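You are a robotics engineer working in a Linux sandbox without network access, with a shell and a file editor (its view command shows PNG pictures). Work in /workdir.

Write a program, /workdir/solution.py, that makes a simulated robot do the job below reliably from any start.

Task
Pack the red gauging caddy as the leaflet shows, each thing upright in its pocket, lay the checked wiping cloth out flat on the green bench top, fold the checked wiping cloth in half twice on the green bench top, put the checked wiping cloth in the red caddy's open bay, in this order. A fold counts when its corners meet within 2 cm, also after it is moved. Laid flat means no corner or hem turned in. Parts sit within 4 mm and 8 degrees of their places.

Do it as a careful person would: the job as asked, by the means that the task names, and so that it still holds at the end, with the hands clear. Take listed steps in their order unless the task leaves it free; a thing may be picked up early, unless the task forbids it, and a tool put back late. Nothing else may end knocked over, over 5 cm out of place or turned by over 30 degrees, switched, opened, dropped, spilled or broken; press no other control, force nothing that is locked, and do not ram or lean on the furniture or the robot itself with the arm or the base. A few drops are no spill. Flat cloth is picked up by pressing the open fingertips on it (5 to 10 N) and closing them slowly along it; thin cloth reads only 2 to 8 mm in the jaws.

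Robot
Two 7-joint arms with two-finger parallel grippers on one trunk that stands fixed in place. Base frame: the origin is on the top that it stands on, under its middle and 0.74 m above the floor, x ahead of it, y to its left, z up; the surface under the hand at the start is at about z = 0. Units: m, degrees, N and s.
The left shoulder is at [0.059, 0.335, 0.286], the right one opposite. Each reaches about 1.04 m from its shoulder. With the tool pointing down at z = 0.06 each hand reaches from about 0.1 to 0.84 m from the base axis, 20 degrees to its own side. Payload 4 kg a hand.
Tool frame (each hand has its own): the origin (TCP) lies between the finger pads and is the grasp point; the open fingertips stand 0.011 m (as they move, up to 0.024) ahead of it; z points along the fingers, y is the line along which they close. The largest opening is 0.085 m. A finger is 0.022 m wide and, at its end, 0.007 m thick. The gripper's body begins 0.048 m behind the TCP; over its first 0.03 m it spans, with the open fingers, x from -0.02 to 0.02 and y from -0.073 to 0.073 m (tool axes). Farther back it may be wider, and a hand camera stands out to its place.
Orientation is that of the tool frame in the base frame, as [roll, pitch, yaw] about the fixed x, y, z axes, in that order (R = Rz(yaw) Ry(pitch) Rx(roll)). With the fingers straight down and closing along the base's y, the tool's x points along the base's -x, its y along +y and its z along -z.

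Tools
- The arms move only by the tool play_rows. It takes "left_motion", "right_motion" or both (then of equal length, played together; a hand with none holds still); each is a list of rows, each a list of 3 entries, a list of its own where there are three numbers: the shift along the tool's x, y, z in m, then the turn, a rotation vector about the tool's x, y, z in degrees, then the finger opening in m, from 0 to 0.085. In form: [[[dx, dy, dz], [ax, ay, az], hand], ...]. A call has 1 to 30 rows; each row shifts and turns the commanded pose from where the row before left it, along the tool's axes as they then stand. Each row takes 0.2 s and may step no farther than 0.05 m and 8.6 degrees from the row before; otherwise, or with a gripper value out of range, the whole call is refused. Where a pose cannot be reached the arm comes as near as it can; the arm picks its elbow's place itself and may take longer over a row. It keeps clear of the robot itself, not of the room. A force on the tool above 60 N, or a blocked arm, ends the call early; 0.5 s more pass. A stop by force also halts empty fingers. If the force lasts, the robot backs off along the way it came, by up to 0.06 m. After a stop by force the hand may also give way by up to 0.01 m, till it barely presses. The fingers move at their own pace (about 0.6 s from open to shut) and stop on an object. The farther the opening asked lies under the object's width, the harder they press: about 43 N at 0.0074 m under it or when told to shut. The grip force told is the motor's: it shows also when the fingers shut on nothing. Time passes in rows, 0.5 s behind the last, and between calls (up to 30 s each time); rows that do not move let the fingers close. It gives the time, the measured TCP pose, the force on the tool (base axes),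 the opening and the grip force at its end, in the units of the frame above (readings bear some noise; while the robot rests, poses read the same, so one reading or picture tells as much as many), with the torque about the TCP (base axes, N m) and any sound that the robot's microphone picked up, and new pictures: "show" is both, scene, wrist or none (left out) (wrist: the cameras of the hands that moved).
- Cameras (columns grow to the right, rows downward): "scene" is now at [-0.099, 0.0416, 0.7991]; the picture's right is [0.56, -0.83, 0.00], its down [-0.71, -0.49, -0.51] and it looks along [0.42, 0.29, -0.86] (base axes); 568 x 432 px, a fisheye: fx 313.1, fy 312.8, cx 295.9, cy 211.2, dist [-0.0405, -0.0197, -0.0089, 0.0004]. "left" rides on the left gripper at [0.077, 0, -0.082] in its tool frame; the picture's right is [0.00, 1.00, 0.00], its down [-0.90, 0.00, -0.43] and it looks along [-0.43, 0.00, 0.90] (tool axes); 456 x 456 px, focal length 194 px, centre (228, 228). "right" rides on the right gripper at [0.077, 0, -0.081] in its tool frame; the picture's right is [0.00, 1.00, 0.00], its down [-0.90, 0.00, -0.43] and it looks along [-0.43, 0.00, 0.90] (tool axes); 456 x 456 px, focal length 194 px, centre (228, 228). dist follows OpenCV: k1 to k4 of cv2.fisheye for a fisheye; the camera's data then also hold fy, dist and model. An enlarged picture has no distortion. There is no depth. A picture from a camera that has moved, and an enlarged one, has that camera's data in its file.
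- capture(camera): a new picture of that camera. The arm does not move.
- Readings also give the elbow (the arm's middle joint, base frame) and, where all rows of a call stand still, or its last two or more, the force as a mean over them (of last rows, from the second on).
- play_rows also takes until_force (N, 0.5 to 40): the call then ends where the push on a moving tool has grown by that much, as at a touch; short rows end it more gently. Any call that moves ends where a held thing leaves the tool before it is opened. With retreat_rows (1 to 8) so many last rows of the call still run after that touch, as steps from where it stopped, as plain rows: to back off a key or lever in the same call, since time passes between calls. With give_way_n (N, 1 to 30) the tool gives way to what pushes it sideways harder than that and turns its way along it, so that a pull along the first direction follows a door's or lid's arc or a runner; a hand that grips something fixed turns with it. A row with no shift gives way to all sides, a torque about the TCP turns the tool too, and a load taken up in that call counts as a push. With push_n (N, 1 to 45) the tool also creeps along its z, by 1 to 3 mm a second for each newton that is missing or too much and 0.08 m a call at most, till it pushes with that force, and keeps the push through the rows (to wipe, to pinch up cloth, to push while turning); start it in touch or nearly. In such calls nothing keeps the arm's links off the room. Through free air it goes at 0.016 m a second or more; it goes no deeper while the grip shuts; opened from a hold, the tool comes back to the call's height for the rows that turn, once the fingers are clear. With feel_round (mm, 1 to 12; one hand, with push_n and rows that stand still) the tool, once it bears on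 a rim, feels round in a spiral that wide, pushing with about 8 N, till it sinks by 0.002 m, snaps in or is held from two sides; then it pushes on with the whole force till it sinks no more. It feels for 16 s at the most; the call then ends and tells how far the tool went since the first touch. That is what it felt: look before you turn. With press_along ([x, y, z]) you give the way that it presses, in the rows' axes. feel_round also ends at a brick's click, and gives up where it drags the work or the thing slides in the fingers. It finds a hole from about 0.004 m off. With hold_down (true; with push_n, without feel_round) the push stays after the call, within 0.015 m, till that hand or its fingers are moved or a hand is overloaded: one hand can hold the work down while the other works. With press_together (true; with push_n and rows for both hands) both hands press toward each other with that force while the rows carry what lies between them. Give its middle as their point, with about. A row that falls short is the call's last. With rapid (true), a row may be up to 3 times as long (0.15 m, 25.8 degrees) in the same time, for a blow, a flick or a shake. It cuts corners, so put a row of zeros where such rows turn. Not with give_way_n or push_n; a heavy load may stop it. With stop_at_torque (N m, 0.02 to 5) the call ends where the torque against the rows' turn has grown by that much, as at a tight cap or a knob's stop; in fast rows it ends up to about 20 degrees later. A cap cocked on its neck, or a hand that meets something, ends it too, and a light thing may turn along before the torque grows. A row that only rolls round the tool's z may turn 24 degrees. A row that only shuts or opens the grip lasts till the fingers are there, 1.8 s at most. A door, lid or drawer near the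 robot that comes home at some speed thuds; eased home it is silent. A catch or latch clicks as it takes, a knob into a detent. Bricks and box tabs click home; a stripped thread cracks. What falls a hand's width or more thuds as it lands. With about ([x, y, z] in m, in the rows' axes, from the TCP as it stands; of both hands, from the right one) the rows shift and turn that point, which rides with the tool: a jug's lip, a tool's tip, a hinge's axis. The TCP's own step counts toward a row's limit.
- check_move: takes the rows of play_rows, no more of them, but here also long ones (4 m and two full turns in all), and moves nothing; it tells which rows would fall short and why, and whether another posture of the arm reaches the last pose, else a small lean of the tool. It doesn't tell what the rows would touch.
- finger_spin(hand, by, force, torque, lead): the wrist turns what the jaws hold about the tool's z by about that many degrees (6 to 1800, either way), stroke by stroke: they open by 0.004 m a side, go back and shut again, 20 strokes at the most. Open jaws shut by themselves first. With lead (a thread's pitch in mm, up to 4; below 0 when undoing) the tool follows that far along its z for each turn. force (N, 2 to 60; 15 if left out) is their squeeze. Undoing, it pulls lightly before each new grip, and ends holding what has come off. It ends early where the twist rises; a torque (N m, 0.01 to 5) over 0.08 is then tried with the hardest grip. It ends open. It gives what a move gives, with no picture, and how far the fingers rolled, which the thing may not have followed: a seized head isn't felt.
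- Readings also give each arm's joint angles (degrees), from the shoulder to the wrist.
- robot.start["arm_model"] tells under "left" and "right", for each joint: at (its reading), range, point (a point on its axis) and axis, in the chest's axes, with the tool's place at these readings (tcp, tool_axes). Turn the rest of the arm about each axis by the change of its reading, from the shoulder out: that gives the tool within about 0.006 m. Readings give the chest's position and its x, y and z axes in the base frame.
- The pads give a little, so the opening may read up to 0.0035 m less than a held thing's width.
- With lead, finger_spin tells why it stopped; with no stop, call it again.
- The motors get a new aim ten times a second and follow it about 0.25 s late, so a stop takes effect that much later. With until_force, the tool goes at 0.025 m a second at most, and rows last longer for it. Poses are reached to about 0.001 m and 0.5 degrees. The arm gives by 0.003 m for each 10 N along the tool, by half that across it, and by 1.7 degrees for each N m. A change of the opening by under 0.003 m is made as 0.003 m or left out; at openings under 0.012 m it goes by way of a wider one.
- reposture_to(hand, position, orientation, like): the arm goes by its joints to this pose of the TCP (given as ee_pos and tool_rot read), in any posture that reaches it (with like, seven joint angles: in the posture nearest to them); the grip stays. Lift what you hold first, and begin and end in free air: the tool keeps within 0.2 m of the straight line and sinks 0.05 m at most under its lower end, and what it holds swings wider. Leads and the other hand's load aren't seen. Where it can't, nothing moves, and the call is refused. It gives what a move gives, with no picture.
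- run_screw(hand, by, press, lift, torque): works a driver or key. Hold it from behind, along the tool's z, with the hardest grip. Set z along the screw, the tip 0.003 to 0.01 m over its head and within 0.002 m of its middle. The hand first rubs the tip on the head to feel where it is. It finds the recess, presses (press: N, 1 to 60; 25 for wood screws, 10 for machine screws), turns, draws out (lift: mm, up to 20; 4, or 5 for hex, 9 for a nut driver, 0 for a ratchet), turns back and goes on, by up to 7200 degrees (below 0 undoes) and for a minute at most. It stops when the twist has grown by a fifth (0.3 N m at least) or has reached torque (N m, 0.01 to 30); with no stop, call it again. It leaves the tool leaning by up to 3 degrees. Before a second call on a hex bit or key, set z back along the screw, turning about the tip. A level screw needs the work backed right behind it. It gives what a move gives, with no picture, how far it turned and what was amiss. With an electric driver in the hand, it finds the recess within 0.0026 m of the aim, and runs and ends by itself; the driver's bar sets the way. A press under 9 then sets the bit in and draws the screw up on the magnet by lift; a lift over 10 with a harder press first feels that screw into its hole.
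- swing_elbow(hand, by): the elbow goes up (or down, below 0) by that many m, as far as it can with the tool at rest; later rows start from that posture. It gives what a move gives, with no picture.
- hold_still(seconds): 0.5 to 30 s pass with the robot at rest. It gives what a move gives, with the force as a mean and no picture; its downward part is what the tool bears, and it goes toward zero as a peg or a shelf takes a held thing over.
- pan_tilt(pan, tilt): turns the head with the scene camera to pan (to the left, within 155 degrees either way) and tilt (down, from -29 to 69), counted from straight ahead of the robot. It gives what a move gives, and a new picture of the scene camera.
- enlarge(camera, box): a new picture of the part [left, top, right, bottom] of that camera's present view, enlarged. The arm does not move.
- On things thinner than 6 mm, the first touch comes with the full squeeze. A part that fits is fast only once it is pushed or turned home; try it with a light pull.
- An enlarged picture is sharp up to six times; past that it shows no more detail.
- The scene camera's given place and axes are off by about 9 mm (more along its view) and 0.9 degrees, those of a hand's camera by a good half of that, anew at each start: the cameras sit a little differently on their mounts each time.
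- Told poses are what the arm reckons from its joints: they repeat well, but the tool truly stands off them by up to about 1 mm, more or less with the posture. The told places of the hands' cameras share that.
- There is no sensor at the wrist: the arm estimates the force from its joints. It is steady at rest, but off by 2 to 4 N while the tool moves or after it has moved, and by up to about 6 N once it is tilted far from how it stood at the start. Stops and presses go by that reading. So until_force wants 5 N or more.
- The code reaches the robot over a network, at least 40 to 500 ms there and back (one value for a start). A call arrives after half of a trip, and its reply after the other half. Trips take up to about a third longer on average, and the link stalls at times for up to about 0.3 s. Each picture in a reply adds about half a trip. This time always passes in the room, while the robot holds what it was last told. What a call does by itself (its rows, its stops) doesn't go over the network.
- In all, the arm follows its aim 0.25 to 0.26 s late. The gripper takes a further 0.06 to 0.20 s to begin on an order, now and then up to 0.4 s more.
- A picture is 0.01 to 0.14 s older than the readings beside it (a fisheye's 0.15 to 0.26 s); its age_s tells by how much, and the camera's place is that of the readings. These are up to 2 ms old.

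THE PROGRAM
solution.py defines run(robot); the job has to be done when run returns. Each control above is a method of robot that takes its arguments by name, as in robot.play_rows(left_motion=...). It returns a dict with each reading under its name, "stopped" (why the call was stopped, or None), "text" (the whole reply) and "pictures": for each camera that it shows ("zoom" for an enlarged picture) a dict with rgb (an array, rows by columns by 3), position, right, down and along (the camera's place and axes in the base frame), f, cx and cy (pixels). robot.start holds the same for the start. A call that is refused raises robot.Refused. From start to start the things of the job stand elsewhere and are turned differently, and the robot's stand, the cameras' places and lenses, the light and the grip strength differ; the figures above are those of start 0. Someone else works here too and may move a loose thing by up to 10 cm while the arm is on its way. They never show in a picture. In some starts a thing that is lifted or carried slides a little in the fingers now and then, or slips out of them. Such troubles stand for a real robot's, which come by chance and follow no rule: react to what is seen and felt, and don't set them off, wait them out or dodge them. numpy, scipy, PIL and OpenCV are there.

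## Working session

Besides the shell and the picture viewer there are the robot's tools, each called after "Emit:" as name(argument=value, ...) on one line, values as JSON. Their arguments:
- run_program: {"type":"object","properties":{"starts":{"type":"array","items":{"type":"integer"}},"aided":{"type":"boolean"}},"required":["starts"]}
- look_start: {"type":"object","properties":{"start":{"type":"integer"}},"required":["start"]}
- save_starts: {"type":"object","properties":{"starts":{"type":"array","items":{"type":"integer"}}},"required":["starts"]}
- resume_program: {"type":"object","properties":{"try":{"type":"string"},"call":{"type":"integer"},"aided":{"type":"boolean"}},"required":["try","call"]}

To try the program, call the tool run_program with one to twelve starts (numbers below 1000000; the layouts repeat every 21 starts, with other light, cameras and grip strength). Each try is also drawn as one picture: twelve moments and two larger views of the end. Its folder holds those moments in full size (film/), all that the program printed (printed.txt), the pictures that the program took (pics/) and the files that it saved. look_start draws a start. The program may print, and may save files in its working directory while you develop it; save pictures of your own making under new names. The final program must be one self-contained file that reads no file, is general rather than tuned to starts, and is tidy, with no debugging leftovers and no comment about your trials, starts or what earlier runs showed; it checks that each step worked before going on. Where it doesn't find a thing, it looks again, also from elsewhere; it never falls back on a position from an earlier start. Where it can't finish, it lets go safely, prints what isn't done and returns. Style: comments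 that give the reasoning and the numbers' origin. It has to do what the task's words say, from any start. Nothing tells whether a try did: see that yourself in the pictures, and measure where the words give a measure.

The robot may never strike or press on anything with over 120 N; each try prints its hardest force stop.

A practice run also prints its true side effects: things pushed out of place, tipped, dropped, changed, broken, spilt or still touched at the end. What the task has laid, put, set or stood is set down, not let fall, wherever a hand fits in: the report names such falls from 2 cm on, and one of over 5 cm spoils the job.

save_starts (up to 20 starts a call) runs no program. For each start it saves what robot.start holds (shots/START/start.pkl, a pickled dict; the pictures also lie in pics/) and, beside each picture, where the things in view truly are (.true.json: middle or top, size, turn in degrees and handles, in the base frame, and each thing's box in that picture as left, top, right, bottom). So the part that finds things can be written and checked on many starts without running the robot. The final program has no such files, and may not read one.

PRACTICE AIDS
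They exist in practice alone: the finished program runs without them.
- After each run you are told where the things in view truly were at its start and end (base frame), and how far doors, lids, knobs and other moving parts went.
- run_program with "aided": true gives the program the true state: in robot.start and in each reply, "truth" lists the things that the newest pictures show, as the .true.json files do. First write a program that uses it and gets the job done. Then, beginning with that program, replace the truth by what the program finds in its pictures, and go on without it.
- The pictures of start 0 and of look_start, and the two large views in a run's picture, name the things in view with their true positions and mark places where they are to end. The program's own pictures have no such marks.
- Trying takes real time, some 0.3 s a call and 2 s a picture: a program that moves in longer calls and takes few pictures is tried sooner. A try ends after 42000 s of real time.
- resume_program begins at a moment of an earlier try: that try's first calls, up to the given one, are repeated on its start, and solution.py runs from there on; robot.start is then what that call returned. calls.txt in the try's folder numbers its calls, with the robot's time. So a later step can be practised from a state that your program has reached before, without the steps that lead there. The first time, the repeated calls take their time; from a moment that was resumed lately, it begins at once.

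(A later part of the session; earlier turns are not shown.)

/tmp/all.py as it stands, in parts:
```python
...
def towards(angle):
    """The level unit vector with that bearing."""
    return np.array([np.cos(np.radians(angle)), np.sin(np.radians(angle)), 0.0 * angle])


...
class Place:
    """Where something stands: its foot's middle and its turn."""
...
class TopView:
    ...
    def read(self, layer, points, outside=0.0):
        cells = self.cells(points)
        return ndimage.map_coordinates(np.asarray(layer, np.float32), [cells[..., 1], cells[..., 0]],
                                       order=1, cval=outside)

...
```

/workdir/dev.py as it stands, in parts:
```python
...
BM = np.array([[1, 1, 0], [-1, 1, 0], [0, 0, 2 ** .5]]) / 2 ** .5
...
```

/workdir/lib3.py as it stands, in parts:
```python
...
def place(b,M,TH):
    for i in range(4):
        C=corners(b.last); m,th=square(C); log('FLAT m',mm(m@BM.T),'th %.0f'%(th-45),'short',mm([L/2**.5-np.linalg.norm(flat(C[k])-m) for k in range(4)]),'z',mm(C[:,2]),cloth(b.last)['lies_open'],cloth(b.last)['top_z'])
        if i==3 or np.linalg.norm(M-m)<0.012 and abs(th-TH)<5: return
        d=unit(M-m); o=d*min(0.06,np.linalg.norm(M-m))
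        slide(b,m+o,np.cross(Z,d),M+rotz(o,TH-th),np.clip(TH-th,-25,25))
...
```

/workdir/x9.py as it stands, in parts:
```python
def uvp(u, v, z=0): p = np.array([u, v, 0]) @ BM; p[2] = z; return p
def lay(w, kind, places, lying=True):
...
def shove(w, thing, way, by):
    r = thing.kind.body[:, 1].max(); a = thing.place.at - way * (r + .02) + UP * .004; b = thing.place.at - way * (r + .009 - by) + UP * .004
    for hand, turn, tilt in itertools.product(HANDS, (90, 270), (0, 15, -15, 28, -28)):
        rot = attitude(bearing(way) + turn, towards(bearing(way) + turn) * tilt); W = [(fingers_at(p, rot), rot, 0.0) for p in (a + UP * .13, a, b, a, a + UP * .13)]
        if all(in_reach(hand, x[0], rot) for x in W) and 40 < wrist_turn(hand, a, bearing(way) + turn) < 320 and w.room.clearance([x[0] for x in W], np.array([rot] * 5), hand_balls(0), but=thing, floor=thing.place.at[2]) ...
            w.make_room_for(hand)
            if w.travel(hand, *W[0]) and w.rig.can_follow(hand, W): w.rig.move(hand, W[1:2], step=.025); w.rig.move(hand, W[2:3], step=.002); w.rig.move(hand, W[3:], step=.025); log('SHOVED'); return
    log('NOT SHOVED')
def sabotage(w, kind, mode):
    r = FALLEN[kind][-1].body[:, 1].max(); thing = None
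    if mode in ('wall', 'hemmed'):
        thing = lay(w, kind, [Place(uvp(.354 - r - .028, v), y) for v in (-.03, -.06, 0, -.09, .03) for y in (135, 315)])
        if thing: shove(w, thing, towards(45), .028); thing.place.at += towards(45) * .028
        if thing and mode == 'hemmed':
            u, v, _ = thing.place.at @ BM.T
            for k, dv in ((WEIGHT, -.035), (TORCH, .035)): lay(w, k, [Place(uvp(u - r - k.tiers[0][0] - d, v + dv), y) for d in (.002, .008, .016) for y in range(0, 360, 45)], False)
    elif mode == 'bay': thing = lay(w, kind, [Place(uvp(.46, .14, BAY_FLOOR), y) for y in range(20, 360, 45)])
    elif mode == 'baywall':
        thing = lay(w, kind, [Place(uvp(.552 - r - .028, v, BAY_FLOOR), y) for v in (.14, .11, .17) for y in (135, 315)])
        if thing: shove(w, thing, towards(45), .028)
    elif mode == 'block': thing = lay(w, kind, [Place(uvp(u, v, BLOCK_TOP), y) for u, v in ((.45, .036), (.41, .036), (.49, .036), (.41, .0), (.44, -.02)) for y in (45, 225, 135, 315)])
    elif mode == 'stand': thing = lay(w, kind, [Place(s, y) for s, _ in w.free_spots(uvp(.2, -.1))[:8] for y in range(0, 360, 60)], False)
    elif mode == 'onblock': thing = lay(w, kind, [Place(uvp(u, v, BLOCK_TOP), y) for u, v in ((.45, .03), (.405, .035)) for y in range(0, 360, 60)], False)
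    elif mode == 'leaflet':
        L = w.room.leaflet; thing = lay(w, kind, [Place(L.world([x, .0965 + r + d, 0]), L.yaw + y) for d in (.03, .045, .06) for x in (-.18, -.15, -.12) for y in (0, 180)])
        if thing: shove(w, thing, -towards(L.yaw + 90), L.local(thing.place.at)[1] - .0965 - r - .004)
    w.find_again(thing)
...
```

```bash
cd /workdir; cat t47.py; cat mk2.py; cat devc.py; cat x7.py; cat src/p9.py; cat sm.sh pl.sh
```

```text
# planning-only check of the sabotage code
import os,sys
os.makedirs('/tmp/fk',exist_ok=True); from t46 import *
src=open('/workdir/solution.py').read(); stt=state; os.chdir('/workdir'); w0,D=stt('058_start174',60); os.chdir('/tmp/fk'); G={}; exec(src,G); globals().update(G)
G['log']=lambda *a:print('   ',*a) if 'LAID' in str(a[0]) or 'SHOV' in str(a[0]) else None
KN={k.name:k for k in FALLEN}
for kind,mode in ((WEIGHT,'wall'),(BOTTLE,'block'),(THERMOMETER,'stand'),(TORCH,'wall'),(TAPE,'block'),(BOTTLE,'wall'),(WEIGHT,'bay'),(THERMOMETER,'wall'),(PINK_TUB,'hemmed'),(BOTTLE,'onblock'),(TORCH,'baywall'),(WEIGHT,'leaflet'),(TORCH,'block'),(WEIGHT,'block'),(THERMOMETER,'bay')):
    w=Job.__new__(Job); r=w0.room; w.room=Room(Bench(45,-.24,1.24,-.42,.289),Place(r.caddy.at,45),Place(r.leaflet.at,r.leaflet.yaw)); w.room.holder=r.holder; step=[p[0] for p in POCKETS].index(kind)
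    loose=[Thing(KN[t.kind.name],Place(t.place.at.copy(),t.place.yaw)) for t in r.things]
    for i in range(step): t=next(t for t in loose if t.kind is POCKETS[i][0] and not t.packed); t.place=Place(w.seat(i),45); t.packed=True
    w.room.things=loose; prep(w); w.find_again=lambda *a:None; w.confirm=w.take=lambda *a:True; w.set_down=lambda *a:None; w.rig.last={}
    print(kind.name,mode); sabotage(w,kind,mode)
# mk2.py [exp.py] -> solution.py = src/p*.py (+ dev.py + exp)
import sys,glob
s=''.join(open(f).read() for f in sorted(glob.glob('/workdir/src/p*.py')))
if len(sys.argv)>1: s+=open('/workdir/dev.py').read()+''.join(open(f).read() for f in sys.argv[1:])
open('/workdir/solution.py','w').write(s); compile(s,'solution.py','exec')
# ---- cloth hooks
def C(): return np.array(DEV['cloth']['own_corners']) if 'cloth' in DEV else np.zeros((4, 3))
def uvz(p): return ','.join('%.0f' % (k * 1000) for k in np.asarray(p) @ BM.T)
def cl(tag):
    c = C(); t = DEV.get('cloth', {}); D = np.linalg.norm(c[:, None] - c[None], axis=2) * 1000
    if D.max() < 90: s = 'SPREAD %.0f (01 %.0f 02 %.0f 03 %.0f 12 %.0f 13 %.0f 23 %.0f)' % (D.max(), D[0, 1], D[0, 2], D[0, 3], D[1, 2], D[1, 3], D[2, 3])
    elif max(D[0, 3], D[1, 2]) < 90:
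        e = unit(flat(c[0] + c[3] - c[1] - c[2])); d = left_of(e); s = 'PAIRS 2-1 %.0f,%.0f 3-0 %.0f,%.0f len %.0f' % (*(np.array([e, d]) @ (c[2] - c[1]) * 1000), *(np.array([e, d]) @ (c[3] - c[0]) * 1000), length(c[0] + c[3] - c[1] - c[2]) * 500)
    else: s = ''
    log('  CL', tag, s, ' '.join(uvz(p) for p in c), 'open', t.get('lies_open'), 'top', t.get('top_z'))
def after(owner, name, post, pre=None):
    f = getattr(owner, name)
    @functools.wraps(f)
    def g(*a, **k):
        if pre: pre(*a, **k)
        r = f(*a, **k); post(r, *a, **k); return r
    setattr(owner, name, g)
def tagged(owner, *names):
    for name in names: after(owner, name, lambda *a, **k: None, lambda *a, name=name, **k: (DEV.__setitem__('tag', name), log('==', name)))
tagged(Spreader, 'spread'); tagged(Folder, 'fold_once', 'fold_again', 'stow')
after(Spreader, 'see_cloth', lambda v, s, c: (log('see #%d' % DEV['n'], 'area %.2f' % (v.area / SIDE ** 2), 'mid', uvz(v.middle), 'edge %.1f' % (s.room.bench.edge * 1000), 'byaw %.1f' % s.room.bench.yaw,
      'edge err %.1f' % (((s.room.bench.at(v.middle @ s.room.bench.u, s.room.bench.edge) @ BM.T)[1] - .289) * 1000)), cl('seen')))
def rect_log(p, v, size, yaws):
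    if size != SHEET: log('  rect', uvz(p.at), 'yaw %.1f' % (p.yaw - 45), 'true in rect', ' '.join('%.0f,%.0f' % tuple(q[:2] * 1000) for q in p.local(C())))
after(ClothView, 'rectangle', rect_log)
after(ClothView, 'sheet', lambda p, v: log('  sheet', uvz(p.at), 'yaw %.1f' % (p.yaw - 45), 'true in sheet', ' '.join('%.0f,%.0f' % tuple(q[:2] * 1000) for q in p.local(C()))))
after(ClothView, 'fills', lambda r, v, p, size: log('  fills', r, mm(v.shortfalls(p, size)), 'beyond %.1f' % (np.percentile(v.beyond(p, size), 98) * 1000)))
after(ClothView, 'flaps', lambda r, v, p: log('  flaps', ['reach %.0f err %s' % (f.reach * 1000, mm(min((flat(f.tip - c) for c in C()), key=length)[:2])) for f in r]))
after(Spreader, 'pinch', lambda r, s, h, p, rot, w: log('  pinch', h, uvz(p), 'w %.1f' % (r * 1000)))
after(Spreader, 'slide', lambda r, s, p, line, legs, *a: log('  slide', uvz(p), [(uvz(q), round(float(t))) for q, t in legs]))
after(Spreader, 'turn_back', lambda *a: cl('turned')); after(Spreader, 'brush_out', lambda *a: cl('brushed'))
def hem_log(r, s, hand, sheet, sides, rot):
    if r is None: return log('  hem', hand, 'FAILED')
    r = [r]
    c = DEV['c0']; a, b = sorted(c, key=lambda q: q @ towards(sheet.yaw) * (1 if hand == 'left' else -1))[2:]
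    log('  hem', hand, 'sides', sides, 'pinch - true middle', mm(((r[0] - (a + b) / 2) @ yawed(sheet.yaw))[:2]), 'hem len %.0f' % (length(a - b) * 1000), np.round(s.rig.last[hand + '_joint angles']))
after(Folder, 'pinch_hem', hem_log, lambda *a: DEV.__setitem__('c0', C()))
after(Folder, 'grip_overhang', lambda r, s, p, *a: (log('  overhang', uvz(p), 'w %.1f' % (s.rig.width('left') * 1000), r is not None, 'F', np.array(s.rig.last['left_ft_force']) @ BM.T, 'tip', uvz(s.rig.pose('left')[0] + s.rig.pose('left')[1][:, 2] * .024)), cl('gripped')))
after(Folder, 'is_stowed', lambda r, s: (log('stowed', r), cl('END')))
_play = Rig.play
def play(self, rows, **k):
    w = DEV.get('worker'); ends = {}
    if w and DEV.get('tag') in ('spread', 'fold_once', 'fold_again', 'stow'):
        for hand, rs in rows.items():
            p, R = self.pose(hand); worst = (1, None)
            for sh, tu, op in rs:
                p = p + R @ sh; R = R @ Rotation.from_rotvec(tu, degrees=True).as_matrix(); b = hand_balls(op); m = p + b[:, :3] @ R.T
                room = w.room; gaps = {'leaflet': room.leaflet_gap(m)}
                if DEV['tag'] != 'stow': gaps['caddy'] = box_gap(m, room.caddy, CADDY_SIZE[0] / 2, CADDY_SIZE[1] / 2, CADDY_SIZE[2])
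                for t in room.things: gaps[t.kind.name] = t.gap(m)
                for n, g in gaps.items():
                    if (g - b[:, 3]).min() < worst[0]: worst = ((g - b[:, 3]).min(), n)
            ends[hand] = p
            if worst[0] < .01: log('   NEAR', hand, worst[1], '%.0f' % (worst[0] * 1000))
    r = _play(self, rows, **k)
    if len(rows) == 2:
        cl('both')
        for hand in rows:
            e = self.pose(hand)[0] - ends[hand]
            if length(e) > .003: log('   SHORT2', hand, mm(e), np.round(self.last[hand + '_joint angles']), r)
    return r
Rig.play = play
def spy(points):
    rig = DEV['rig']
    if 'wide' not in DEV: DEV['wide'] = rig.look('scene')
    rig.look_closely('scene', DEV['wide'], points)
trace(None, 'calibrate', 'locate_caddy'); trace(Packer, 'plan', 'take', 'put_in', 'is_seated')
_c = Packer.confirm
def confirm(self, thing, grip):
    e = truth_err(thing); r = _c(self, thing, grip); log('confirm', r, 'err before', mm(e), 'after', mm(truth_err(thing))); return r
Packer.confirm = confirm
_s = Worker.survey
def survey(self, **k):
    _s(self, **k); log('survey', [(t.kind.name[-6:], mm(truth_err(t))) for t in self.room.things if not t.packed], 'missing', [k.name for k in self.missing()], show(self.room.leaflet))
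Worker.survey = survey
_p = Packer.put_in
def put_in(self, grip, step):
    log('  held w %.1f' % (self.rig.width(grip.hand) * 1000), 'aim', mm(grip.pose(self.seat(step), grip.putting)[0])); return _p(self, grip, step)
Packer.put_in = put_in
after(Rig, 'untwist', lambda r, s, h, p, rot: log('   untwist', h, DEV['q'], '>', np.round(s.last[h + '_joint angles']), s.is_at(h, p, .01)), lambda s, h, *a: DEV.__setitem__('q', np.round(s.last[h + '_joint angles'])))
# ---- recovery hooks
def true_of(thing):
    T = [t for t in DEV.get('now', []) if t['name'] == thing.kind.name]
    c = thing.place.world(thing.kind.laid(UP * thing.kind.upright.height / 2))
    if not T: return 'no truth'
    t = min(T, key=lambda t: length(c - t['centre'])); return 'err %s tilt %s yaw %s' % (mm(c - t['centre']), t['tilt'], t['yaw'])
def name_of(k): return k.name + ('/F%d' % FALLEN[k.upright].index(k) if k.fallen else '')
_seen = Spy.seen
def seen(s, r):
    if r.get('truth'): DEV['now'] = r['truth']
    _seen(s, r)
Spy.seen = seen
def strays_log(r, s, view, kind):
    if view.cell < .0007: log('   strays #%d' % DEV['n'], ' | '.join('%s %.3f y%.0f' % (name_of(t.kind)[-6:], sh, wrap(t.place.yaw)) for sh, t in sorted(r, key=lambda x: -x[0])[:4]))
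after(Worker, 'strays', strays_log)
after(Worker, 'examine', lambda r, s, kind, p: log('examine', kind.name, mm(p), r, *((name_of(s.room.things[-1].kind), show(s.room.things[-1].place), true_of(s.room.things[-1])) if r else ())))
after(Packer, 'set_down', lambda r, s, thing, grip, goal: log('set_down', mm(goal[0]), 'heading %.0f lean %.0f' % (heading_and_lean(goal[1])[0], length(heading_and_lean(goal[1])[1])), np.round(s.rig.last[grip.hand + '_joint angles'])))
trace(Packer, 'relocate', 'nudge'); after(Packer, 'make_way', lambda *a: None, lambda s, t, f: log('make_way', name_of(t.kind), show(t.place)))
def pinch_pictures(r, s, hand, p, rot, w):
    if DEV.get('tag') == 'fold_once':
        s.rig.look_closely(hand, s.rig.look(hand), flat(p) + rings((0.11, 0))); cl('pinched %s #%d tip %s' % (hand, DEV['n'], uvz(s.rig.pose(hand)[0] + s.rig.pose(hand)[1][:, 2] * .024)))
after(Spreader, 'pinch', pinch_pictures)
def drops(todo, seed):
    rng = np.random.default_rng(seed); _take = Packer.take
    def take(self, thing, grip):
        r = _take(self, thing, grip); mode = todo.pop(thing.kind, None) if r else None
        if mode is None: return r
        rig, hand = self.rig, grip.hand; point, rot = rig.pose(hand); balls = np.vstack([grip.loaded_balls(thing), hand_balls(OPEN)])
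        for _ in range(300):
            way = rng.uniform(0, 360) if mode == 'any' else thing.place.yaw + 180 * rng.integers(2) + 90 * (mode == 'side')
            turned = tilted(towards(way) * (72 if mode == 'side' else 58)) @ rot; at = point + flat(rng.normal(0, .04, 3))
            low = at - UP * ((at + balls[:, :3] @ turned.T)[:, 2] - balls[:, 3]).min() + UP * .015
            W = [(at + UP * .04, rot, None), (at + UP * .04, turned, None), (low, turned, None)]
            if (self.room.clearance([w[0] for w in W], np.array([w[1] for w in W]), balls, but=thing).min() > .012 and 40 < wrist_turn(hand, at, heading_and_lean(turned)[0]) < 320
                    and length(heading_and_lean(turned)[1]) < 80 and all(in_reach(hand, w[0], w[1]) for w in W) and rig.can_follow(hand, W)):
                rig.move(hand, W); rig.jaws(hand, [OPEN] * 4); rig.move(hand, [(low + UP * .12, turned, None), (at + UP * .06, rot, 0.0)]); rig.jaws(hand, [0.0] * 2)
                log('DROPPED', thing.kind.name, mode, 'top toward %.0f' % wrap(way + 0), mm(low)); return True
        log('NO DROP'); return r
    Packer.take = take
after(ClothView, 'is_wavy', lambda r, v, s: log('  wavy', r))
def run(robot):
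    rig = DEV['rig'] = Rig(Spy(robot)); w = DEV['worker'] = Job(rig)
    for part in (w.do, w.finish):
        try: part()
        except GiveUp as e: log('GIVEUP', e)
        except Exception: log(traceback.format_exc())
    log('TODO', w.to_do, 'real', time.time() - T0)


# ---------------------------------------------------------------- the job

class Job(Packer, Folder):
    """The task's steps in their order; each is checked before the next begins."""

    def __init__(self, rig):
        super().__init__(rig)
        self.to_do = ["pack the caddy", "lay the cloth flat", "fold the cloth twice", "put the cloth in the bay"]

    def do(self):
        self.get_bearings()
        self.pack()
        self.to_do.pop(0)
        self.park("right")
        view = self.spread()
        self.to_do.pop(0)
        view, yaw = self.fold_again(*self.fold_once(view))
        self.to_do.pop(0)
        self.stow(view, yaw)
        if not self.is_stowed():
            raise GiveUp("the folded cloth does not lie flat in the bay")
        self.to_do.pop(0)

    def finish(self):
        """Set down whatever a hand still holds, and take both hands away."""
        rig = self.rig
        if self.held:
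            thing, grip = self.held
            self.set_down(thing, grip, grip.on(thing))
        pinching = [hand for hand in HANDS if rig.asked[hand] == 0 and rig.width(hand) > 0.001]
        for hand in pinching:
            point = rig.pose(hand)[0]
            rig.move(hand, [(flat(point) + UP * min(point[2], 0.045), None, None)], step=0.02, until_force=6.0)
        for hand in pinching:
            self.unpinch(hand)
        if self.room and self.room.caddy:
            for hand in HANDS:
                self.park(hand)


def run(robot):
    job = Job(Rig(robot))
    for part in (job.do, job.finish):
        try:
            part()
        except Exception as trouble:  # whatever it is, the hands must still let go
            print("Stopped: %s." % trouble)
    print("Not done: %s." % "; ".join(job.to_do) if job.to_do else "The job is done.")
#!/bin/bash
# sm.sh batch : one summary line per try
for r in runs/$1_*; do f=$r/log.txt; [ -f $f ] || continue
echo "$(basename $r | sed 's/.*start//') $(grep -m1 VAR $f | sed -E 's/.*VAR //; s/.left.: 0.0125, .right.: //') | pl $(grep -c ploughed $f) | w $(sed -n '/== fold_once/,$p' $f | grep -E ' pinch (left|right)' | awk '{printf "%s%s ",substr($3,1,1),$6}')| M1 $(sed -n '/== fold_once/,$p' $f | grep 'CL seen PAIRS' | head -1 | awk '{print $6,$8}') | $(grep 'SPREAD' $f | grep -E 'seen|END' | awk '{printf "%s ",$5}')| $(grep -E 'GIVEUP|Error|stowed' $f | cut -c7-80 | tr '\n' ' ')"; done
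#!/bin/bash
# pl.sh batch start [regex]  compact log
grep -v "TRUE dip bottle" runs/$1_start$2/log.txt | grep -E "${3:-.}" | sed -E 's/stopped in row ([0-9]+) \((left|right) hand\): the force on the tool changed.*/F-stop r\1/; s/; the commanded pose.*//; s/stopped in row ([0-9]+) \((left|right) hand\)/r\1/; s/,0\.0>/>/g; s/ +/ /g' | cut -c1-${W:-150}
```

```bash
cd /workdir; python - <<'E'
s=open('x9.py').read()
s=s.replace("""        thing = lay(w, kind, [Place(uvp(.354 - r - .028, v), y) for v in (-.03, -.06, 0, -.09, .03) for y in (135, 315)])
        if thing: shove(w, thing, towards(45), .028); thing.place.at += towards(45) * .028
""","""        thing = lay(w, kind, [Place(uvp(.354 - r - d, v), y) for d in (.03, .045, .06, .075) for v in (-.03, -.06, 0, -.09, .03) for y in (135, 315)])
        if thing: d = .354 - r - (thing.place.at @ BM.T)[0]; shove(w, thing, towards(45), d); thing.place.at += towards(45) * d
""")
open('x9.py','w').write(s)
E
python mk2.py devc.py x9.py; time python t47.py 2>&1 | tail -50
```

```text
dip weight wall
    LAID dip weight 283,0,0 315
    SHOVED
dip bottle block
    LAID dip bottle 450,36,35 45
cased thermometer stand
    LAID cased thermometer 185,-114,0 0
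safety torch wall
    LAID safety torch 293,0,0 315
    SHOVED
dip tape block
    LAID dip tape 450,36,35 45
dip bottle wall
    NOT LAID dip bottle
dip weight bay
    LAID dip weight 460,140,4 110
cased thermometer wall
    LAID cased thermometer 285,0,0 315
    SHOVED
fuel paste tub hemmed
    LAID fuel paste tub 262,30,0 315
    SHOVED
    LAID dip weight 308,-5,0 0
    LAID safety torch 305,65,0 0
dip bottle onblock
    LAID dip bottle 450,30,35 0
safety torch baywall
    LAID safety torch 508,140,4 135
    SHOVED
dip weight leaflet
    LAID dip weight 304,-133,0 226.0
    SHOVED
safety torch block
    NOT LAID safety torch
dip weight block
    NOT LAID dip weight
cased thermometer bay
    LAID cased thermometer 460,140,4 110
real	0m12.621s
user	0m12.588s
sys	0m0.074s
```

Emit:
run_program(starts=[177,178,179,180,181,182,183,184,185,186,187,188], aided=true)

```text
start 177: the program ran to its end; ended at 577 s after 364 calls; force stops 0; side effects: none; picture: runs/059_start177/film.png
truly, at the start (base frame, m): dip bottle middle [0.007, 0.202, 0.048], turned -155.0 degrees; dip bottle middle [0.208, -0.056, 0.048], turned -107.0 degrees; dip tape middle [0.125, 0.231, 0.032], turned -72.0 degrees; water paste tub middle [0.319, 0.081, 0.026], turned 177.0 degrees; fuel paste tub middle [0.17, 0.057, 0.029], turned 134.0 degrees; dip weight middle [0.199, 0.149, 0.044], turned -12.0 degrees; safety torch middle [0.236, 0.208, 0.048], turned -141.0 degrees; cased thermometer middle [0.117, -0.018, 0.072], turned -135.0 degrees; checked wiping cloth middle [0.549, 0.588, 0.004], its own corners [[0.505, 0.626, 0.002], [0.34, 0.516, 0.014], [0.641, 0.584, 0.002], [0.755, 0.647, 0.001]], 69% lying open; green bench top top [0.403, 0.304, 0.0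], turned -135.0 degrees; red caddy's open bay top [0.218, 0.425, 0.004], turned -135.0 degrees; leaflet middle [0.598, 0.18, 0.133], turned -131.0 degrees; gauging caddy middle [0.269, 0.375, 0.019], turned -135.0 degrees
truly, at the end (base frame, m): dip bottle middle [0.411, 0.328, 0.056], turned -95.0 degrees; dip bottle middle [0.368, 0.283, 0.056], turned -32.0 degrees; dip tape middle [0.31, 0.231, 0.04], turned -135.0 degrees; water paste tub middle [0.361, 0.382, 0.034], turned -138.0 degrees; fuel paste tub middle [0.324, 0.345, 0.037], turned -104.0 degrees; dip weight middle [0.287, 0.316, 0.052], turned 10.0 degrees; safety torch middle [0.26, 0.284, 0.056], turned -87.0 degrees; cased thermometer middle [0.315, 0.284, 0.076], turned -60.0 degrees; checked wiping cloth middle [0.549, 0.588, 0.004], its own corners [[0.505, 0.626, 0.002], [0.34, 0.516, 0.014], [0.641, 0.584, 0.002], [0.755, 0.647, 0.001]], 69% lying open; green bench top top [0.403, 0.304, 0.0], turned -135.0 degrees; red caddy's open bay top [0.219, 0.425, 0.004], turned -135.0 degrees

start 178: the program ran to its end; ended at 422 s after 222 calls; force stops 0; side effects: none; picture: runs/059_start178/film.png
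truly, at the start (base frame, m): dip bottle middle [0.269, 0.095, 0.048], turned -19.0 degrees; dip bottle middle [0.373, 0.004, 0.048], turned 37.0 degrees; dip tape middle [0.277, -0.058, 0.032], turned -68.0 degrees; water paste tub middle [0.203, -0.002, 0.026], turned -106.0 degrees; fuel paste tub middle [-0.005, 0.275, 0.029], turned -99.0 degrees; dip weight middle [0.139, 0.119, 0.044], turned -71.0 degrees; safety torch middle [0.228, 0.157, 0.048], turned -1.0 degrees; cased thermometer middle [0.117, -0.018, 0.072], turned -135.0 degrees; checked wiping cloth middle [0.543, 0.649, 0.004], its own corners [[0.5, 0.689, 0.002], [0.33, 0.588, 0.014], [0.634, 0.639, 0.002], [0.752, 0.697, 0.001]], 69% lying open; green bench top top [0.403, 0.304, 0.0], turned -135.0 degrees; red caddy's open bay top [0.218, 0.425, 0.004], turned -135.0 degrees; leaflet middle [0.549, 0.217, 0.133], turned -139.0 degrees; gauging caddy middle [0.269, 0.375, 0.019], turned -135.0 degrees
truly, at the end (base frame, m): dip bottle middle [0.411, 0.328, 0.056], turned 27.0 degrees; dip bottle middle [0.368, 0.284, 0.056], turned 66.0 degrees; dip tape middle [0.31, 0.231, 0.04], turned 45.0 degrees; water paste tub middle [0.36, 0.382, 0.034], turned -34.0 degrees; fuel paste tub middle [0.323, 0.345, 0.037], turned 110.0 degrees; dip weight middle [0.287, 0.316, 0.052], turned 4.0 degrees; safety torch middle [0.26, 0.284, 0.056], turned 73.0 degrees; cased thermometer middle [0.315, 0.283, 0.076], turned -119.0 degrees; checked wiping cloth middle [0.543, 0.649, 0.004], its own corners [[0.5, 0.689, 0.002], [0.33, 0.588, 0.014], [0.634, 0.639, 0.002], [0.752, 0.697, 0.001]], 69% lying open; green bench top top [0.403, 0.304, 0.0], turned -135.0 degrees; red caddy's open bay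 top [0.218, 0.425, 0.004], turned -135.0 degrees

start 179: the program ran to its end; ended at 360 s after 223 calls; force stops 0; side effects: none; picture: runs/059_start179/film.png
truly, at the start (base frame, m): dip bottle middle [0.293, 0.136, 0.048], turned 113.0 degrees; dip bottle middle [0.033, 0.1, 0.048], turned -54.0 degrees; dip tape middle [0.269, 0.01, 0.032], turned 86.0 degrees; water paste tub middle [0.119, 0.221, 0.026], turned -74.0 degrees; fuel paste tub middle [0.194, 0.11, 0.029], turned 120.0 degrees; dip weight middle [0.218, 0.171, 0.044], turned 165.0 degrees; safety torch middle [0.227, -0.073, 0.048], turned 21.0 degrees; cased thermometer middle [0.117, -0.018, 0.072], turned -135.0 degrees; checked wiping cloth middle [0.553, 0.616, 0.004], its own corners [[0.509, 0.656, 0.002], [0.34, 0.555, 0.014], [0.644, 0.608, 0.002], [0.761, 0.666, 0.001]], 69% lying open; green bench top top [0.403, 0.304, 0.0], turned -135.0 degrees; red caddy's open bay top [0.218, 0.425, 0.004], turned -135.0 degrees; leaflet middle [0.563, 0.16, 0.133], turned -132.0 degrees; gauging caddy middle [0.269, 0.375, 0.019], turned -135.0 degrees
truly, at the end (base frame, m): dip bottle middle [0.411, 0.329, 0.056], turned 157.0 degrees; dip bottle middle [0.368, 0.285, 0.056], turned 36.0 degrees; dip tape middle [0.31, 0.233, 0.04], turned 45.0 degrees; water paste tub middle [0.361, 0.383, 0.034], turned 61.0 degrees; fuel paste tub middle [0.323, 0.346, 0.037], turned -108.0 degrees; dip weight middle [0.287, 0.316, 0.052], turned 163.0 degrees; safety torch middle [0.261, 0.284, 0.056], turned 123.0 degrees; cased thermometer middle [0.316, 0.283, 0.076], turned -60.0 degrees; checked wiping cloth middle [0.553, 0.616, 0.004], its own corners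 [[0.509, 0.656, 0.002], [0.34, 0.555, 0.014], [0.644, 0.608, 0.002], [0.761, 0.666, 0.001]], 69% lying open; green bench top top [0.403, 0.304, 0.0], turned -135.0 degrees; red caddy's open bay top [0.218, 0.425, 0.004], turned -135.0 degrees

start 180: the program ran to its end; ended at 856 s after 475 calls; force stops 0; side effects: none; picture: runs/059_start180/film.png
truly, at the start (base frame, m): dip bottle middle [0.404, -0.063, 0.048], turned 123.0 degrees; dip bottle middle [0.175, 0.047, 0.048], turned -69.0 degrees; dip tape middle [0.319, 0.089, 0.032], turned -109.0 degrees; water paste tub middle [0.264, -0.077, 0.026], turned 173.0 degrees; fuel paste tub middle [0.094, 0.24, 0.029], turned -76.0 degrees; dip weight middle [0.136, 0.152, 0.044], turned -63.0 degrees; safety torch middle [0.227, 0.179, 0.048], turned 124.0 degrees; cased thermometer middle [0.117, -0.018, 0.072], turned -135.0 degrees; checked wiping cloth middle [0.521, 0.656, 0.004], its own corners [[0.482, 0.7, 0.002], [0.303, 0.618, 0.014], [0.61, 0.639, 0.002], [0.734, 0.682, 0.001]], 69% lying open; green bench top top [0.403, 0.304, 0.0], turned -135.0 degrees; leaflet middle [0.553, 0.225, 0.133], turned -133.0 degrees; gauging caddy middle [0.269, 0.375, 0.019], turned -135.0 degrees
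truly, at the end (base frame, m): dip bottle middle [0.412, 0.327, 0.056], turned 169.0 degrees; dip bottle middle [0.286, 0.341, 0.057], turned 135.0 degrees; dip tape middle [0.319, 0.089, 0.032], turned -109.0 degrees; water paste tub middle [0.264, -0.077, 0.026], turned 173.0 degrees; fuel paste tub middle [0.094, 0.24, 0.029], turned -76.0 degrees; dip weight middle [0.136, 0.152, 0.044], turned -63.0 degrees; safety torch middle [0.227, 0.179, 0.048], turned 124.0 degrees; cased thermometer middle [0.117, -0.018, 0.072], turned -135.0 degrees; checked wiping cloth middle [0.521, 0.656, 0.004], its own corners [[0.482, 0.7, 0.002], [0.303, 0.618, 0.014], [0.61, 0.639, 0.002], [0.734, 0.682, 0.001]], 69% lying open; green bench top top [0.403, 0.304, 0.0], turned -135.0 degrees; red caddy's open bay top [0.219, 0.425, 0.004], turned -135.0 degrees

start 181: the program ran to its end; ended at 341 s after 246 calls; force stops 0; side effects: none; picture: runs/059_start181/film.png
truly, at the start (base frame, m): dip bottle middle [0.343, -0.045, 0.048], turned 13.0 degrees; dip bottle middle [0.17, 0.125, 0.048], turned 94.0 degrees; dip tape middle [0.158, 0.255, 0.032], turned 46.0 degrees; water paste tub middle [0.269, 0.145, 0.026], turned -164.0 degrees; fuel paste tub middle [0.109, 0.199, 0.029], turned -40.0 degrees; dip weight middle [0.272, 0.014, 0.044], turned -14.0 degrees; safety torch middle [0.233, 0.207, 0.048], turned -128.0 degrees; cased thermometer middle [0.117, -0.018, 0.072], turned -135.0 degrees; checked wiping cloth middle [0.525, 0.609, 0.004], its own corners [[0.493, 0.657, 0.002], [0.304, 0.601, 0.014], [0.611, 0.578, 0.002], [0.739, 0.605, 0.001]], 69% lying open; green bench top top [0.403, 0.304, 0.0], turned -135.0 degrees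; red caddy's open bay top [0.218, 0.425, 0.004], turned -135.0 degrees; leaflet middle [0.563, 0.187, 0.133], turned -125.0 degrees; gauging caddy middle [0.269, 0.375, 0.019], turned -135.0 degrees
truly, at the end (base frame, m): dip bottle middle [0.411, 0.328, 0.056], turned 58.0 degrees; dip bottle middle [0.367, 0.284, 0.056], turned -176.0 degrees; dip tape middle [0.309, 0.232, 0.04], turned 45.0 degrees; water paste tub middle [0.36, 0.382, 0.034], turned -119.0 degrees; fuel paste tub middle [0.323, 0.346, 0.037], turned 95.0 degrees; dip weight middle [0.287, 0.316, 0.052], turned 46.0 degrees; safety torch middle [0.26, 0.285, 0.056], turned -128.0 degrees; cased thermometer middle [0.316, 0.283, 0.076], turned -149.0 degrees; checked wiping cloth middle [0.525, 0.609, 0.004], its own corners [[0.493, 0.657, 0.002], [0.304, 0.601, 0.014], [0.611, 0.578, 0.002], [0.739, 0.605, 0.001]], 69% lying open; red caddy's open bay top [0.218, 0.425, 0.004], turned -135.0 degrees

start 182: the program ran to its end; ended at 430 s after 272 calls; force stops 0; side effects: none; picture: runs/059_start182/film.png
truly, at the start (base frame, m): dip bottle middle [0.239, 0.181, 0.048], turned -25.0 degrees; dip bottle middle [0.107, 0.249, 0.048], turned -29.0 degrees; dip tape middle [0.019, 0.093, 0.032], turned -107.0 degrees; water paste tub middle [0.205, 0.087, 0.026], turned -116.0 degrees; fuel paste tub middle [0.031, 0.182, 0.029], turned -144.0 degrees; dip weight middle [0.282, 0.131, 0.044], turned -162.0 degrees; safety torch middle [0.266, -0.054, 0.048], turned 46.0 degrees; cased thermometer middle [0.117, -0.018, 0.072], turned -135.0 degrees; checked wiping cloth middle [0.525, 0.646, 0.004], its own corners [[0.478, 0.68, 0.002], [0.322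, 0.56, 0.014], [0.617, 0.647, 0.002], [0.727, 0.718, 0.001]], 69% lying open; green bench top top [0.403, 0.304, 0.0], turned -135.0 degrees; red caddy's open bay top [0.218, 0.425, 0.004], turned -135.0 degrees; leaflet middle [0.593, 0.221, 0.133], turned -128.0 degrees; gauging caddy middle [0.269, 0.375, 0.019], turned -135.0 degrees
truly, at the end (base frame, m): dip bottle middle [0.412, 0.329, 0.056], turned 21.0 degrees; dip bottle middle [0.368, 0.285, 0.056], turned -45.0 degrees; dip tape middle [0.31, 0.233, 0.04], turned -135.0 degrees; water paste tub middle [0.361, 0.382, 0.034], turned -33.0 degrees; fuel paste tub middle [0.324, 0.345, 0.037], turned -7.0 degrees; dip weight middle [0.287, 0.317, 0.052], turned -116.0 degrees; safety torch middle [0.26, 0.285, 0.056], turned 135.0 degrees; cased thermometer middle [0.315, 0.283, 0.076], turned -60.0 degrees; checked wiping cloth middle [0.525, 0.646, 0.004], its own corners [[0.478, 0.68, 0.002], [0.322, 0.56, 0.014], [0.617, 0.647, 0.002], [0.727, 0.718, 0.001]], 69% lying open; green bench top top [0.403, 0.304, 0.0], turned -135.0 degrees; red caddy's open bay top [0.219, 0.425, 0.004], turned -135.0 degrees

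start 183: the program ran to its end; ended at 1188 s after 521 calls; force stops 0; side effects: none; picture: runs/059_start183/film.png
truly, at the start (base frame, m): dip bottle middle [0.144, 0.283, 0.048], turned -111.0 degrees; dip bottle middle [0.151, -0.139, 0.048], turned 76.0 degrees; dip tape middle [0.057, 0.176, 0.032], turned -18.0 degrees; water paste tub middle [0.194, 0.19, 0.026], turned 51.0 degrees; fuel paste tub middle [0.253, -0.045, 0.029], turned 27.0 degrees; dip weight middle [0.279, 0.136, 0.044], turned 41.0 degrees; safety torch middle [0.202, 0.045, 0.048], turned 47.0 degrees; cased thermometer middle [0.117, -0.018, 0.072], turned -135.0 degrees; checked wiping cloth middle [0.554, 0.628, 0.004], its own corners [[0.506, 0.661, 0.002], [0.352, 0.539, 0.014], [0.646, 0.632, 0.002], [0.754, 0.705, 0.001]], 70% lying open; green bench top top [0.403, 0.304, 0.0], turned -135.0 degrees; red caddy's open bay top [0.218, 0.425, 0.004], turned -135.0 degrees; leaflet middle [0.514, 0.101, 0.133], turned -138.0 degrees; gauging caddy middle [0.269, 0.375, 0.019], turned -135.0 degrees
truly, at the end (base frame, m): dip bottle middle [0.368, 0.284, 0.056], turned 176.0 degrees; dip bottle middle [0.411, 0.328, 0.056], turned 151.0 degrees; dip tape middle [0.311, 0.232, 0.04], turned 45.0 degrees; water paste tub middle [0.36, 0.382, 0.034], turned 44.0 degrees; fuel paste tub middle [0.323, 0.345, 0.037], turned 162.0 degrees; dip weight middle [0.287, 0.316, 0.052], turned 81.0 degrees; safety torch middle [0.261, 0.284, 0.056], turned 146.0 degrees; cased thermometer middle [0.316, 0.284, 0.076], turned -120.0 degrees; checked wiping cloth middle [0.554, 0.628, 0.004], its own corners [[0.506, 0.661, 0.002], [0.352, 0.539, 0.014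], [0.646, 0.632, 0.002], [0.754, 0.705, 0.001]], 70% lying open; green bench top top [0.403, 0.304, 0.0], turned -135.0 degrees; red caddy's open bay top [0.218, 0.425, 0.004], turned -135.0 degrees

start 184: the program ran to its end; ended at 555 s after 306 calls; force stops 0; side effects: none; picture: runs/059_start184/film.png
truly, at the start (base frame, m): dip bottle middle [0.032, 0.205, 0.048], turned -151.0 degrees; dip bottle middle [0.232, -0.05, 0.048], turned 80.0 degrees; dip tape middle [0.14, 0.284, 0.032], turned 1.0 degrees; water paste tub middle [0.085, 0.143, 0.026], turned -55.0 degrees; fuel paste tub middle [0.266, 0.14, 0.029], turned -77.0 degrees; dip weight middle [0.294, 0.071, 0.044], turned -30.0 degrees; safety torch middle [0.217, -0.158, 0.048], turned -101.0 degrees; cased thermometer middle [0.117, -0.018, 0.072], turned -135.0 degrees; checked wiping cloth middle [0.501, 0.638, 0.004], its own corners [[0.462, 0.682, 0.002], [0.283, 0.6, 0.014], [0.59, 0.621, 0.002], [0.714, 0.664, 0.001]], 69% lying open; green bench top top [0.403, 0.304, 0.0], turned -135.0 degrees; red caddy's open bay top [0.218, 0.425, 0.004], turned -135.0 degrees; leaflet middle [0.572, 0.194, 0.133], turned -123.0 degrees; gauging caddy middle [0.269, 0.375, 0.019], turned -135.0 degrees
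truly, at the end (base frame, m): dip bottle middle [0.368, 0.285, 0.056], turned -106.0 degrees; dip bottle middle [0.412, 0.328, 0.056], turned 140.0 degrees; dip tape middle [0.31, 0.231, 0.04], turned -135.0 degrees; water paste tub middle [0.36, 0.382, 0.034], turned 65.0 degrees; fuel paste tub middle [0.324, 0.344, 0.037], turned 27.0 degrees; dip weight middle [0.288, 0.316, 0.052], turned 31.0 degrees; safety torch middle [0.261, 0.284, 0.056], turned -70.0 degrees; cased thermometer middle [0.316, 0.283, 0.076], turned -151.0 degrees; checked wiping cloth middle [0.501, 0.638, 0.004], its own corners [[0.462, 0.682, 0.002], [0.283, 0.6, 0.014], [0.59, 0.621, 0.002], [0.714, 0.664, 0.001]], 69% lying open; red caddy's open bay top [0.219, 0.425, 0.004], turned -135.0 degrees

start 185: the program ran to its end; ended at 709 s after 353 calls; force stops 0; side effects: none; picture: runs/059_start185/film.png
truly, at the start (base frame, m): dip bottle middle [0.254, 0.161, 0.048], turned -105.0 degrees; dip bottle middle [0.131, 0.076, 0.048], turned 149.0 degrees; dip tape middle [0.229, -0.015, 0.032], turned 49.0 degrees; water paste tub middle [0.11, 0.185, 0.026], turned -101.0 degrees; fuel paste tub middle [0.192, 0.121, 0.029], turned -144.0 degrees; dip weight middle [0.142, 0.275, 0.044], turned -171.0 degrees; safety torch middle [0.13, -0.147, 0.048], turned -151.0 degrees; cased thermometer middle [0.117, -0.018, 0.072], turned -135.0 degrees; checked wiping cloth middle [0.515, 0.634, 0.004], its own corners [[0.467, 0.667, 0.002], [0.315, 0.542, 0.014], [0.606, 0.639, 0.002], [0.714, 0.715, 0.001]], 70% lying open; green bench top top [0.403, 0.304, 0.0], turned -135.0 degrees; red caddy's open bay top [0.218, 0.425, 0.004], turned -135.0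 degrees; leaflet middle [0.524, 0.15, 0.133], turned -139.0 degrees; gauging caddy middle [0.269, 0.375, 0.019], turned -135.0 degrees
truly, at the end (base frame, m): dip bottle middle [0.411, 0.329, 0.056], turned -61.0 degrees; dip bottle middle [0.368, 0.285, 0.056], turned -151.0 degrees; dip tape middle [0.311, 0.232, 0.04], turned 45.0 degrees; water paste tub middle [0.36, 0.383, 0.034], turned 34.0 degrees; fuel paste tub middle [0.323, 0.346, 0.037], turned -45.0 degrees; dip weight middle [0.288, 0.317, 0.052], turned -114.0 degrees; safety torch middle [0.26, 0.284, 0.056], turned -16.0 degrees; cased thermometer middle [0.315, 0.283, 0.076], turned -150.0 degrees; checked wiping cloth middle [0.515, 0.634, 0.004], its own corners [[0.467, 0.667, 0.002], [0.315, 0.542, 0.014], [0.606, 0.639, 0.002], [0.714, 0.715, 0.001]], 70% lying open; red caddy's open bay top [0.218, 0.425, 0.004], turned -135.0 degrees

start 186: the program ran to its end; ended at 384 s after 257 calls; force stops 0; side effects: none; picture: runs/059_start186/film.png
truly, at the start (base frame, m): dip bottle middle [0.041, 0.16, 0.048], turned 38.0 degrees; dip bottle middle [0.192, -0.09, 0.048], turned 118.0 degrees; dip tape middle [0.125, 0.218, 0.032], turned 89.0 degrees; water paste tub middle [0.137, 0.08, 0.026], turned 14.0 degrees; fuel paste tub middle [0.235, 0.012, 0.029], turned -79.0 degrees; dip weight middle [0.058, 0.053, 0.044], turned 1.0 degrees; safety torch middle [0.219, 0.145, 0.048], turned 135.0 degrees; cased thermometer middle [0.117, -0.018, 0.072], turned -135.0 degrees; checked wiping cloth middle [0.558, 0.614, 0.004], its own corners [[0.515, 0.654, 0.002], [0.345, 0.554, 0.014], [0.649, 0.605, 0.002], [0.767, 0.662, 0.001]], 70% lying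 open; green bench top top [0.403, 0.304, 0.0], turned -135.0 degrees; red caddy's open bay top [0.218, 0.425, 0.004], turned -135.0 degrees; leaflet middle [0.472, 0.167, 0.133], turned -133.0 degrees; gauging caddy middle [0.269, 0.375, 0.019], turned -135.0 degrees
truly, at the end (base frame, m): dip bottle middle [0.368, 0.285, 0.056], turned 129.0 degrees; dip bottle middle [0.412, 0.328, 0.056], turned -167.0 degrees; dip tape middle [0.309, 0.232, 0.04], turned 44.0 degrees; water paste tub middle [0.361, 0.382, 0.034], turned 81.0 degrees; fuel paste tub middle [0.324, 0.345, 0.037], turned 26.0 degrees; dip weight middle [0.287, 0.316, 0.052], turned 106.0 degrees; safety torch middle [0.26, 0.284, 0.056], turned -150.0 degrees; cased thermometer middle [0.316, 0.283, 0.076], turned -60.0 degrees; checked wiping cloth middle [0.558, 0.614, 0.004], its own corners [[0.515, 0.654, 0.002], [0.345, 0.554, 0.014], [0.649, 0.605, 0.002], [0.767, 0.662, 0.001]], 70% lying open; red caddy's open bay top [0.218, 0.425, 0.004], turned -135.0 degrees

start 187: the program ran to its end; ended at 427 s after 179 calls; force stops 0; side effects: none; picture: runs/059_start187/film.png
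truly, at the start (base frame, m): dip bottle middle [0.166, 0.055, 0.048], turned 125.0 degrees; dip bottle middle [0.173, -0.113, 0.048], turned 146.0 degrees; dip tape middle [0.14, 0.213, 0.032], turned -45.0 degrees; water paste tub middle [0.203, 0.203, 0.026], turned -59.0 degrees; fuel paste tub middle [0.267, 0.016, 0.029], turned 100.0 degrees; dip weight middle [0.337, 0.11, 0.044], turned 24.0 degrees; safety torch middle [0.075, 0.231, 0.048], turned -97.0 degrees; cased thermometer middle [0.117, -0.018, 0.072], turned -135.0 degrees; checked wiping cloth middle [0.521, 0.634, 0.004], its own corners [[0.469, 0.662, 0.002], [0.33, 0.522, 0.014], [0.611, 0.647, 0.002], [0.711, 0.733, 0.001]], 69% lying open; green bench top top [0.403, 0.304, 0.0], turned -135.0 degrees; red caddy's open bay top [0.218, 0.425, 0.004], turned -135.0 degrees; leaflet middle [0.555, 0.248, 0.133], turned -133.0 degrees; gauging caddy middle [0.269, 0.375, 0.019], turned -135.0 degrees
truly, at the end (base frame, m): dip bottle middle [0.219, 0.415, 0.027], turned 20.0 degrees; dip bottle middle [0.411, 0.327, 0.056], turned -139.0 degrees; dip tape middle [0.14, 0.213, 0.032], turned -45.0 degrees; water paste tub middle [0.203, 0.203, 0.026], turned -59.0 degrees; fuel paste tub middle [0.267, 0.016, 0.029], turned 100.0 degrees; dip weight middle [0.337, 0.11, 0.044], turned 24.0 degrees; safety torch middle [0.075, 0.231, 0.048], turned -97.0 degrees; cased thermometer middle [0.117, -0.018, 0.072], turned -135.0 degrees; checked wiping cloth middle [0.521, 0.634, 0.004], its own corners [[0.469, 0.662, 0.002], [0.33, 0.522, 0.014], [0.611, 0.647, 0.002], [0.711, 0.733, 0.001]], 69% lying open; green bench top top [0.403, 0.304, 0.0], turned -135.0 degrees; red caddy's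 open bay top [0.218, 0.425, 0.004], turned -135.0 degrees

start 188: the program ran to its end; ended at 456 s after 312 calls; force stops 0; side effects: none; picture: runs/059_start188/film.png
truly, at the start (base frame, m): dip bottle middle [0.288, -0.088, 0.048], turned 45.0 degrees; dip bottle middle [0.241, -0.032, 0.048], turned -39.0 degrees; dip tape middle [0.276, 0.138, 0.032], turned -13.0 degrees; water paste tub middle [0.211, 0.216, 0.026], turned 57.0 degrees; fuel paste tub middle [0.177, 0.049, 0.029], turned -161.0 degrees; dip weight middle [0.126, 0.237, 0.044], turned 69.0 degrees; safety torch middle [0.13, 0.105, 0.048], turned 17.0 degrees; cased thermometer middle [0.117, -0.018, 0.072], turned -135.0 degrees; checked wiping cloth middle [0.528, 0.59, 0.004], its own corners [[0.486, 0.63, 0.002], [0.315, 0.532, 0.014], [0.619, 0.58, 0.002], [0.738, 0.635, 0.001]], 69% lying open; green bench top top [0.403, 0.304, 0.0], turned -135.0 degrees; red caddy's open bay top [0.218, 0.425, 0.004], turned -135.0 degrees; leaflet middle [0.545, 0.137, 0.133], turned -130.0 degrees; gauging caddy middle [0.269, 0.375, 0.019], turned -135.0 degrees
truly, at the end (base frame, m): dip bottle middle [0.411, 0.328, 0.056], turned 105.0 degrees; dip bottle middle [0.368, 0.284, 0.056], turned 36.0 degrees; dip tape middle [0.31, 0.231, 0.04], turned 45.0 degrees; water paste tub middle [0.36, 0.381, 0.034], turned 103.0 degrees; fuel paste tub middle [0.324, 0.344, 0.037], turned -26.0 degrees; dip weight middle [0.288, 0.317, 0.052], turned 21.0 degrees; safety torch middle [0.26, 0.285, 0.056], turned 107.0 degrees; cased thermometer middle [0.315, 0.284, 0.076], turned -60.0 degrees; checked wiping cloth middle [0.528, 0.59, 0.004], its own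 corners [[0.486, 0.63, 0.002], [0.315, 0.532, 0.014], [0.619, 0.58, 0.002], [0.738, 0.635, 0.001]], 69% lying open; red caddy's open bay top [0.219, 0.425, 0.004], turned -135.0 degrees
```

```bash
cd /workdir; for s in 177 178 179 180 181 182 183 184 185 186 187 188; do echo "--- $s"; W=130 ./pl.sh 059 $s 'VAR|LAID|SHOVED|DROPPED|make_way|nudge|PACK|Error' | head -16; done
```

```text
--- 177
 0.0 VAR 7 [('fuel paste tub', 'hemmed'), ('dip bottle', 'onblock')]
 79.9 LAID dip bottle 450,30,35 0
213.0 LAID fuel paste tub 307,-90,0 315
231.4 SHOVED
263.4 LAID dip weight 308,-125,0 0
285.6 LAID safety torch 305,-55,0 0
313.5 make_way fuel paste tub/F0 (302.0,175.3,0.0 y314.5)
365.1 make_way fuel paste tub/F0 (241.1,35.5,0.0 y31.0)
416.9 make_way fuel paste tub/F0 (222.9,26.6,0.0 y31.6)
572.1 PACKED
--- 178
 0.0 VAR 1 [('dip weight', 'wall'), ('cased thermometer', 'stand')]
246.6 NOT LAID dip weight
359.2 LAID cased thermometer 200,-128,0 0
416.2 PACKED
--- 179
 0.0 VAR 6 [('dip tape', 'wall'), ('dip weight', 'block')]
106.8 NOT LAID dip tape
202.9 NOT LAID dip weight
355.1 PACKED
--- 180
 0.0 VAR 0 [('dip weight', 'wall'), ('dip bottle', 'block')]
 89.7 LAID dip bottle 450,36,35 45
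850.8 PACKFAIL the dip bottle was not found
--- 181
 0.0 VAR 2 [('safety torch', 'wall'), ('dip tape', 'block')]
102.4 NOT LAID dip tape
286.9 NOT LAID safety torch
336.3 PACKED
--- 182
 0.0 VAR 4 [('cased thermometer', 'wall'), ('water paste tub', 'bay')]
196.7 LAID water paste tub 460,140,4 110
213.4 make_way water paste tub/F0 (223.0,423.1,4.0 y109.1)
389.6 NOT LAID cased thermometer
424.6 PACKED
--- 183
 0.0 VAR 10 [('water paste tub', 'hemmed'), ('cased thermometer', 'stand')]
235.2 make_way dip tape/F0 (39.2,192.7,0.0 y201.7)
295.2 make_way dip tape/F0 (38.0,192.4,0.0 y202.5)
373.1 make_way dip tape/F0 (-26.0,204.5,0.0 y151.6)
662.6 LAID water paste tub 274,30,0 315
692.2 SHOVED
717.1 LAID dip weight 302,-5,0 0
744.0 LAID safety torch 299,65,0 0
793.0 make_way water paste tub/F0 (213.2,255.5,0.0 y316.0)
848.4 make_way water paste tub/F0 (151.2,158.5,0.0 y28.5)
1113.1 LAID cased thermometer 200,-72,0 0
1181.9 PACKED
--- 184
 0.0 VAR 8 [('safety torch', 'baywall'), ('water paste tub', 'wall')]
185.7 LAID water paste tub 304,30,0 315
202.4 SHOVED
223.4 make_way water paste tub/F0 (208.7,251.2,0.0 y314.2)
264.7 make_way water paste tub/F0 (215.4,253.9,0.0 y312.0)
317.8 make_way water paste tub/F0 (155.9,155.5,0.0 y180.4)
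490.6 NOT LAID safety torch
549.7 PACKED
--- 185
 0.0 VAR 5 [('fuel paste tub', 'wall'), ('safety torch', 'block')]
214.7 LAID fuel paste tub 292,-0,0 315
240.5 SHOVED
263.2 make_way fuel paste tub/F0 (237.3,239.3,0.0 y314.8)
311.9 make_way fuel paste tub/F0 (175.6,140.0,0.0 y0.3)
425.4 make_way fuel paste tub/F0 (308.5,-125.2,0.0 y44.0)
486.3 make_way fuel paste tub/F0 (287.6,-24.7,0.0 y90.0)
632.2 NOT LAID safety torch
703.8 PACKED
--- 186
 0.0 VAR 9 [('dip weight', 'leaflet'), ('cased thermometer', 'bay')]
238.6 NOT LAID dip weight
343.2 NOT LAID cased thermometer
379.6 PACKED
--- 187
 0.0 VAR 11 [('safety torch', 'leaflet'), ('dip bottle', 'bay')]
 94.5 LAID dip bottle 460,140,4 110
422.4 PACKFAIL the dip bottle was not found
--- 188
 0.0 VAR 3 [('dip bottle', 'wall'), ('dip weight', 'bay')]
 49.2 NOT LAID dip bottle
197.3 LAID dip weight 460,140,4 110
212.0 make_way dip weight/F0 (222.4,422.1,4.0 y113.7)
282.1 make_way dip weight/F0 (219.5,421.0,4.0 y117.2)
330.5 make_way dip weight/F0 (241.9,41.7,0.0 y60.3)
451.8 PACKED
```

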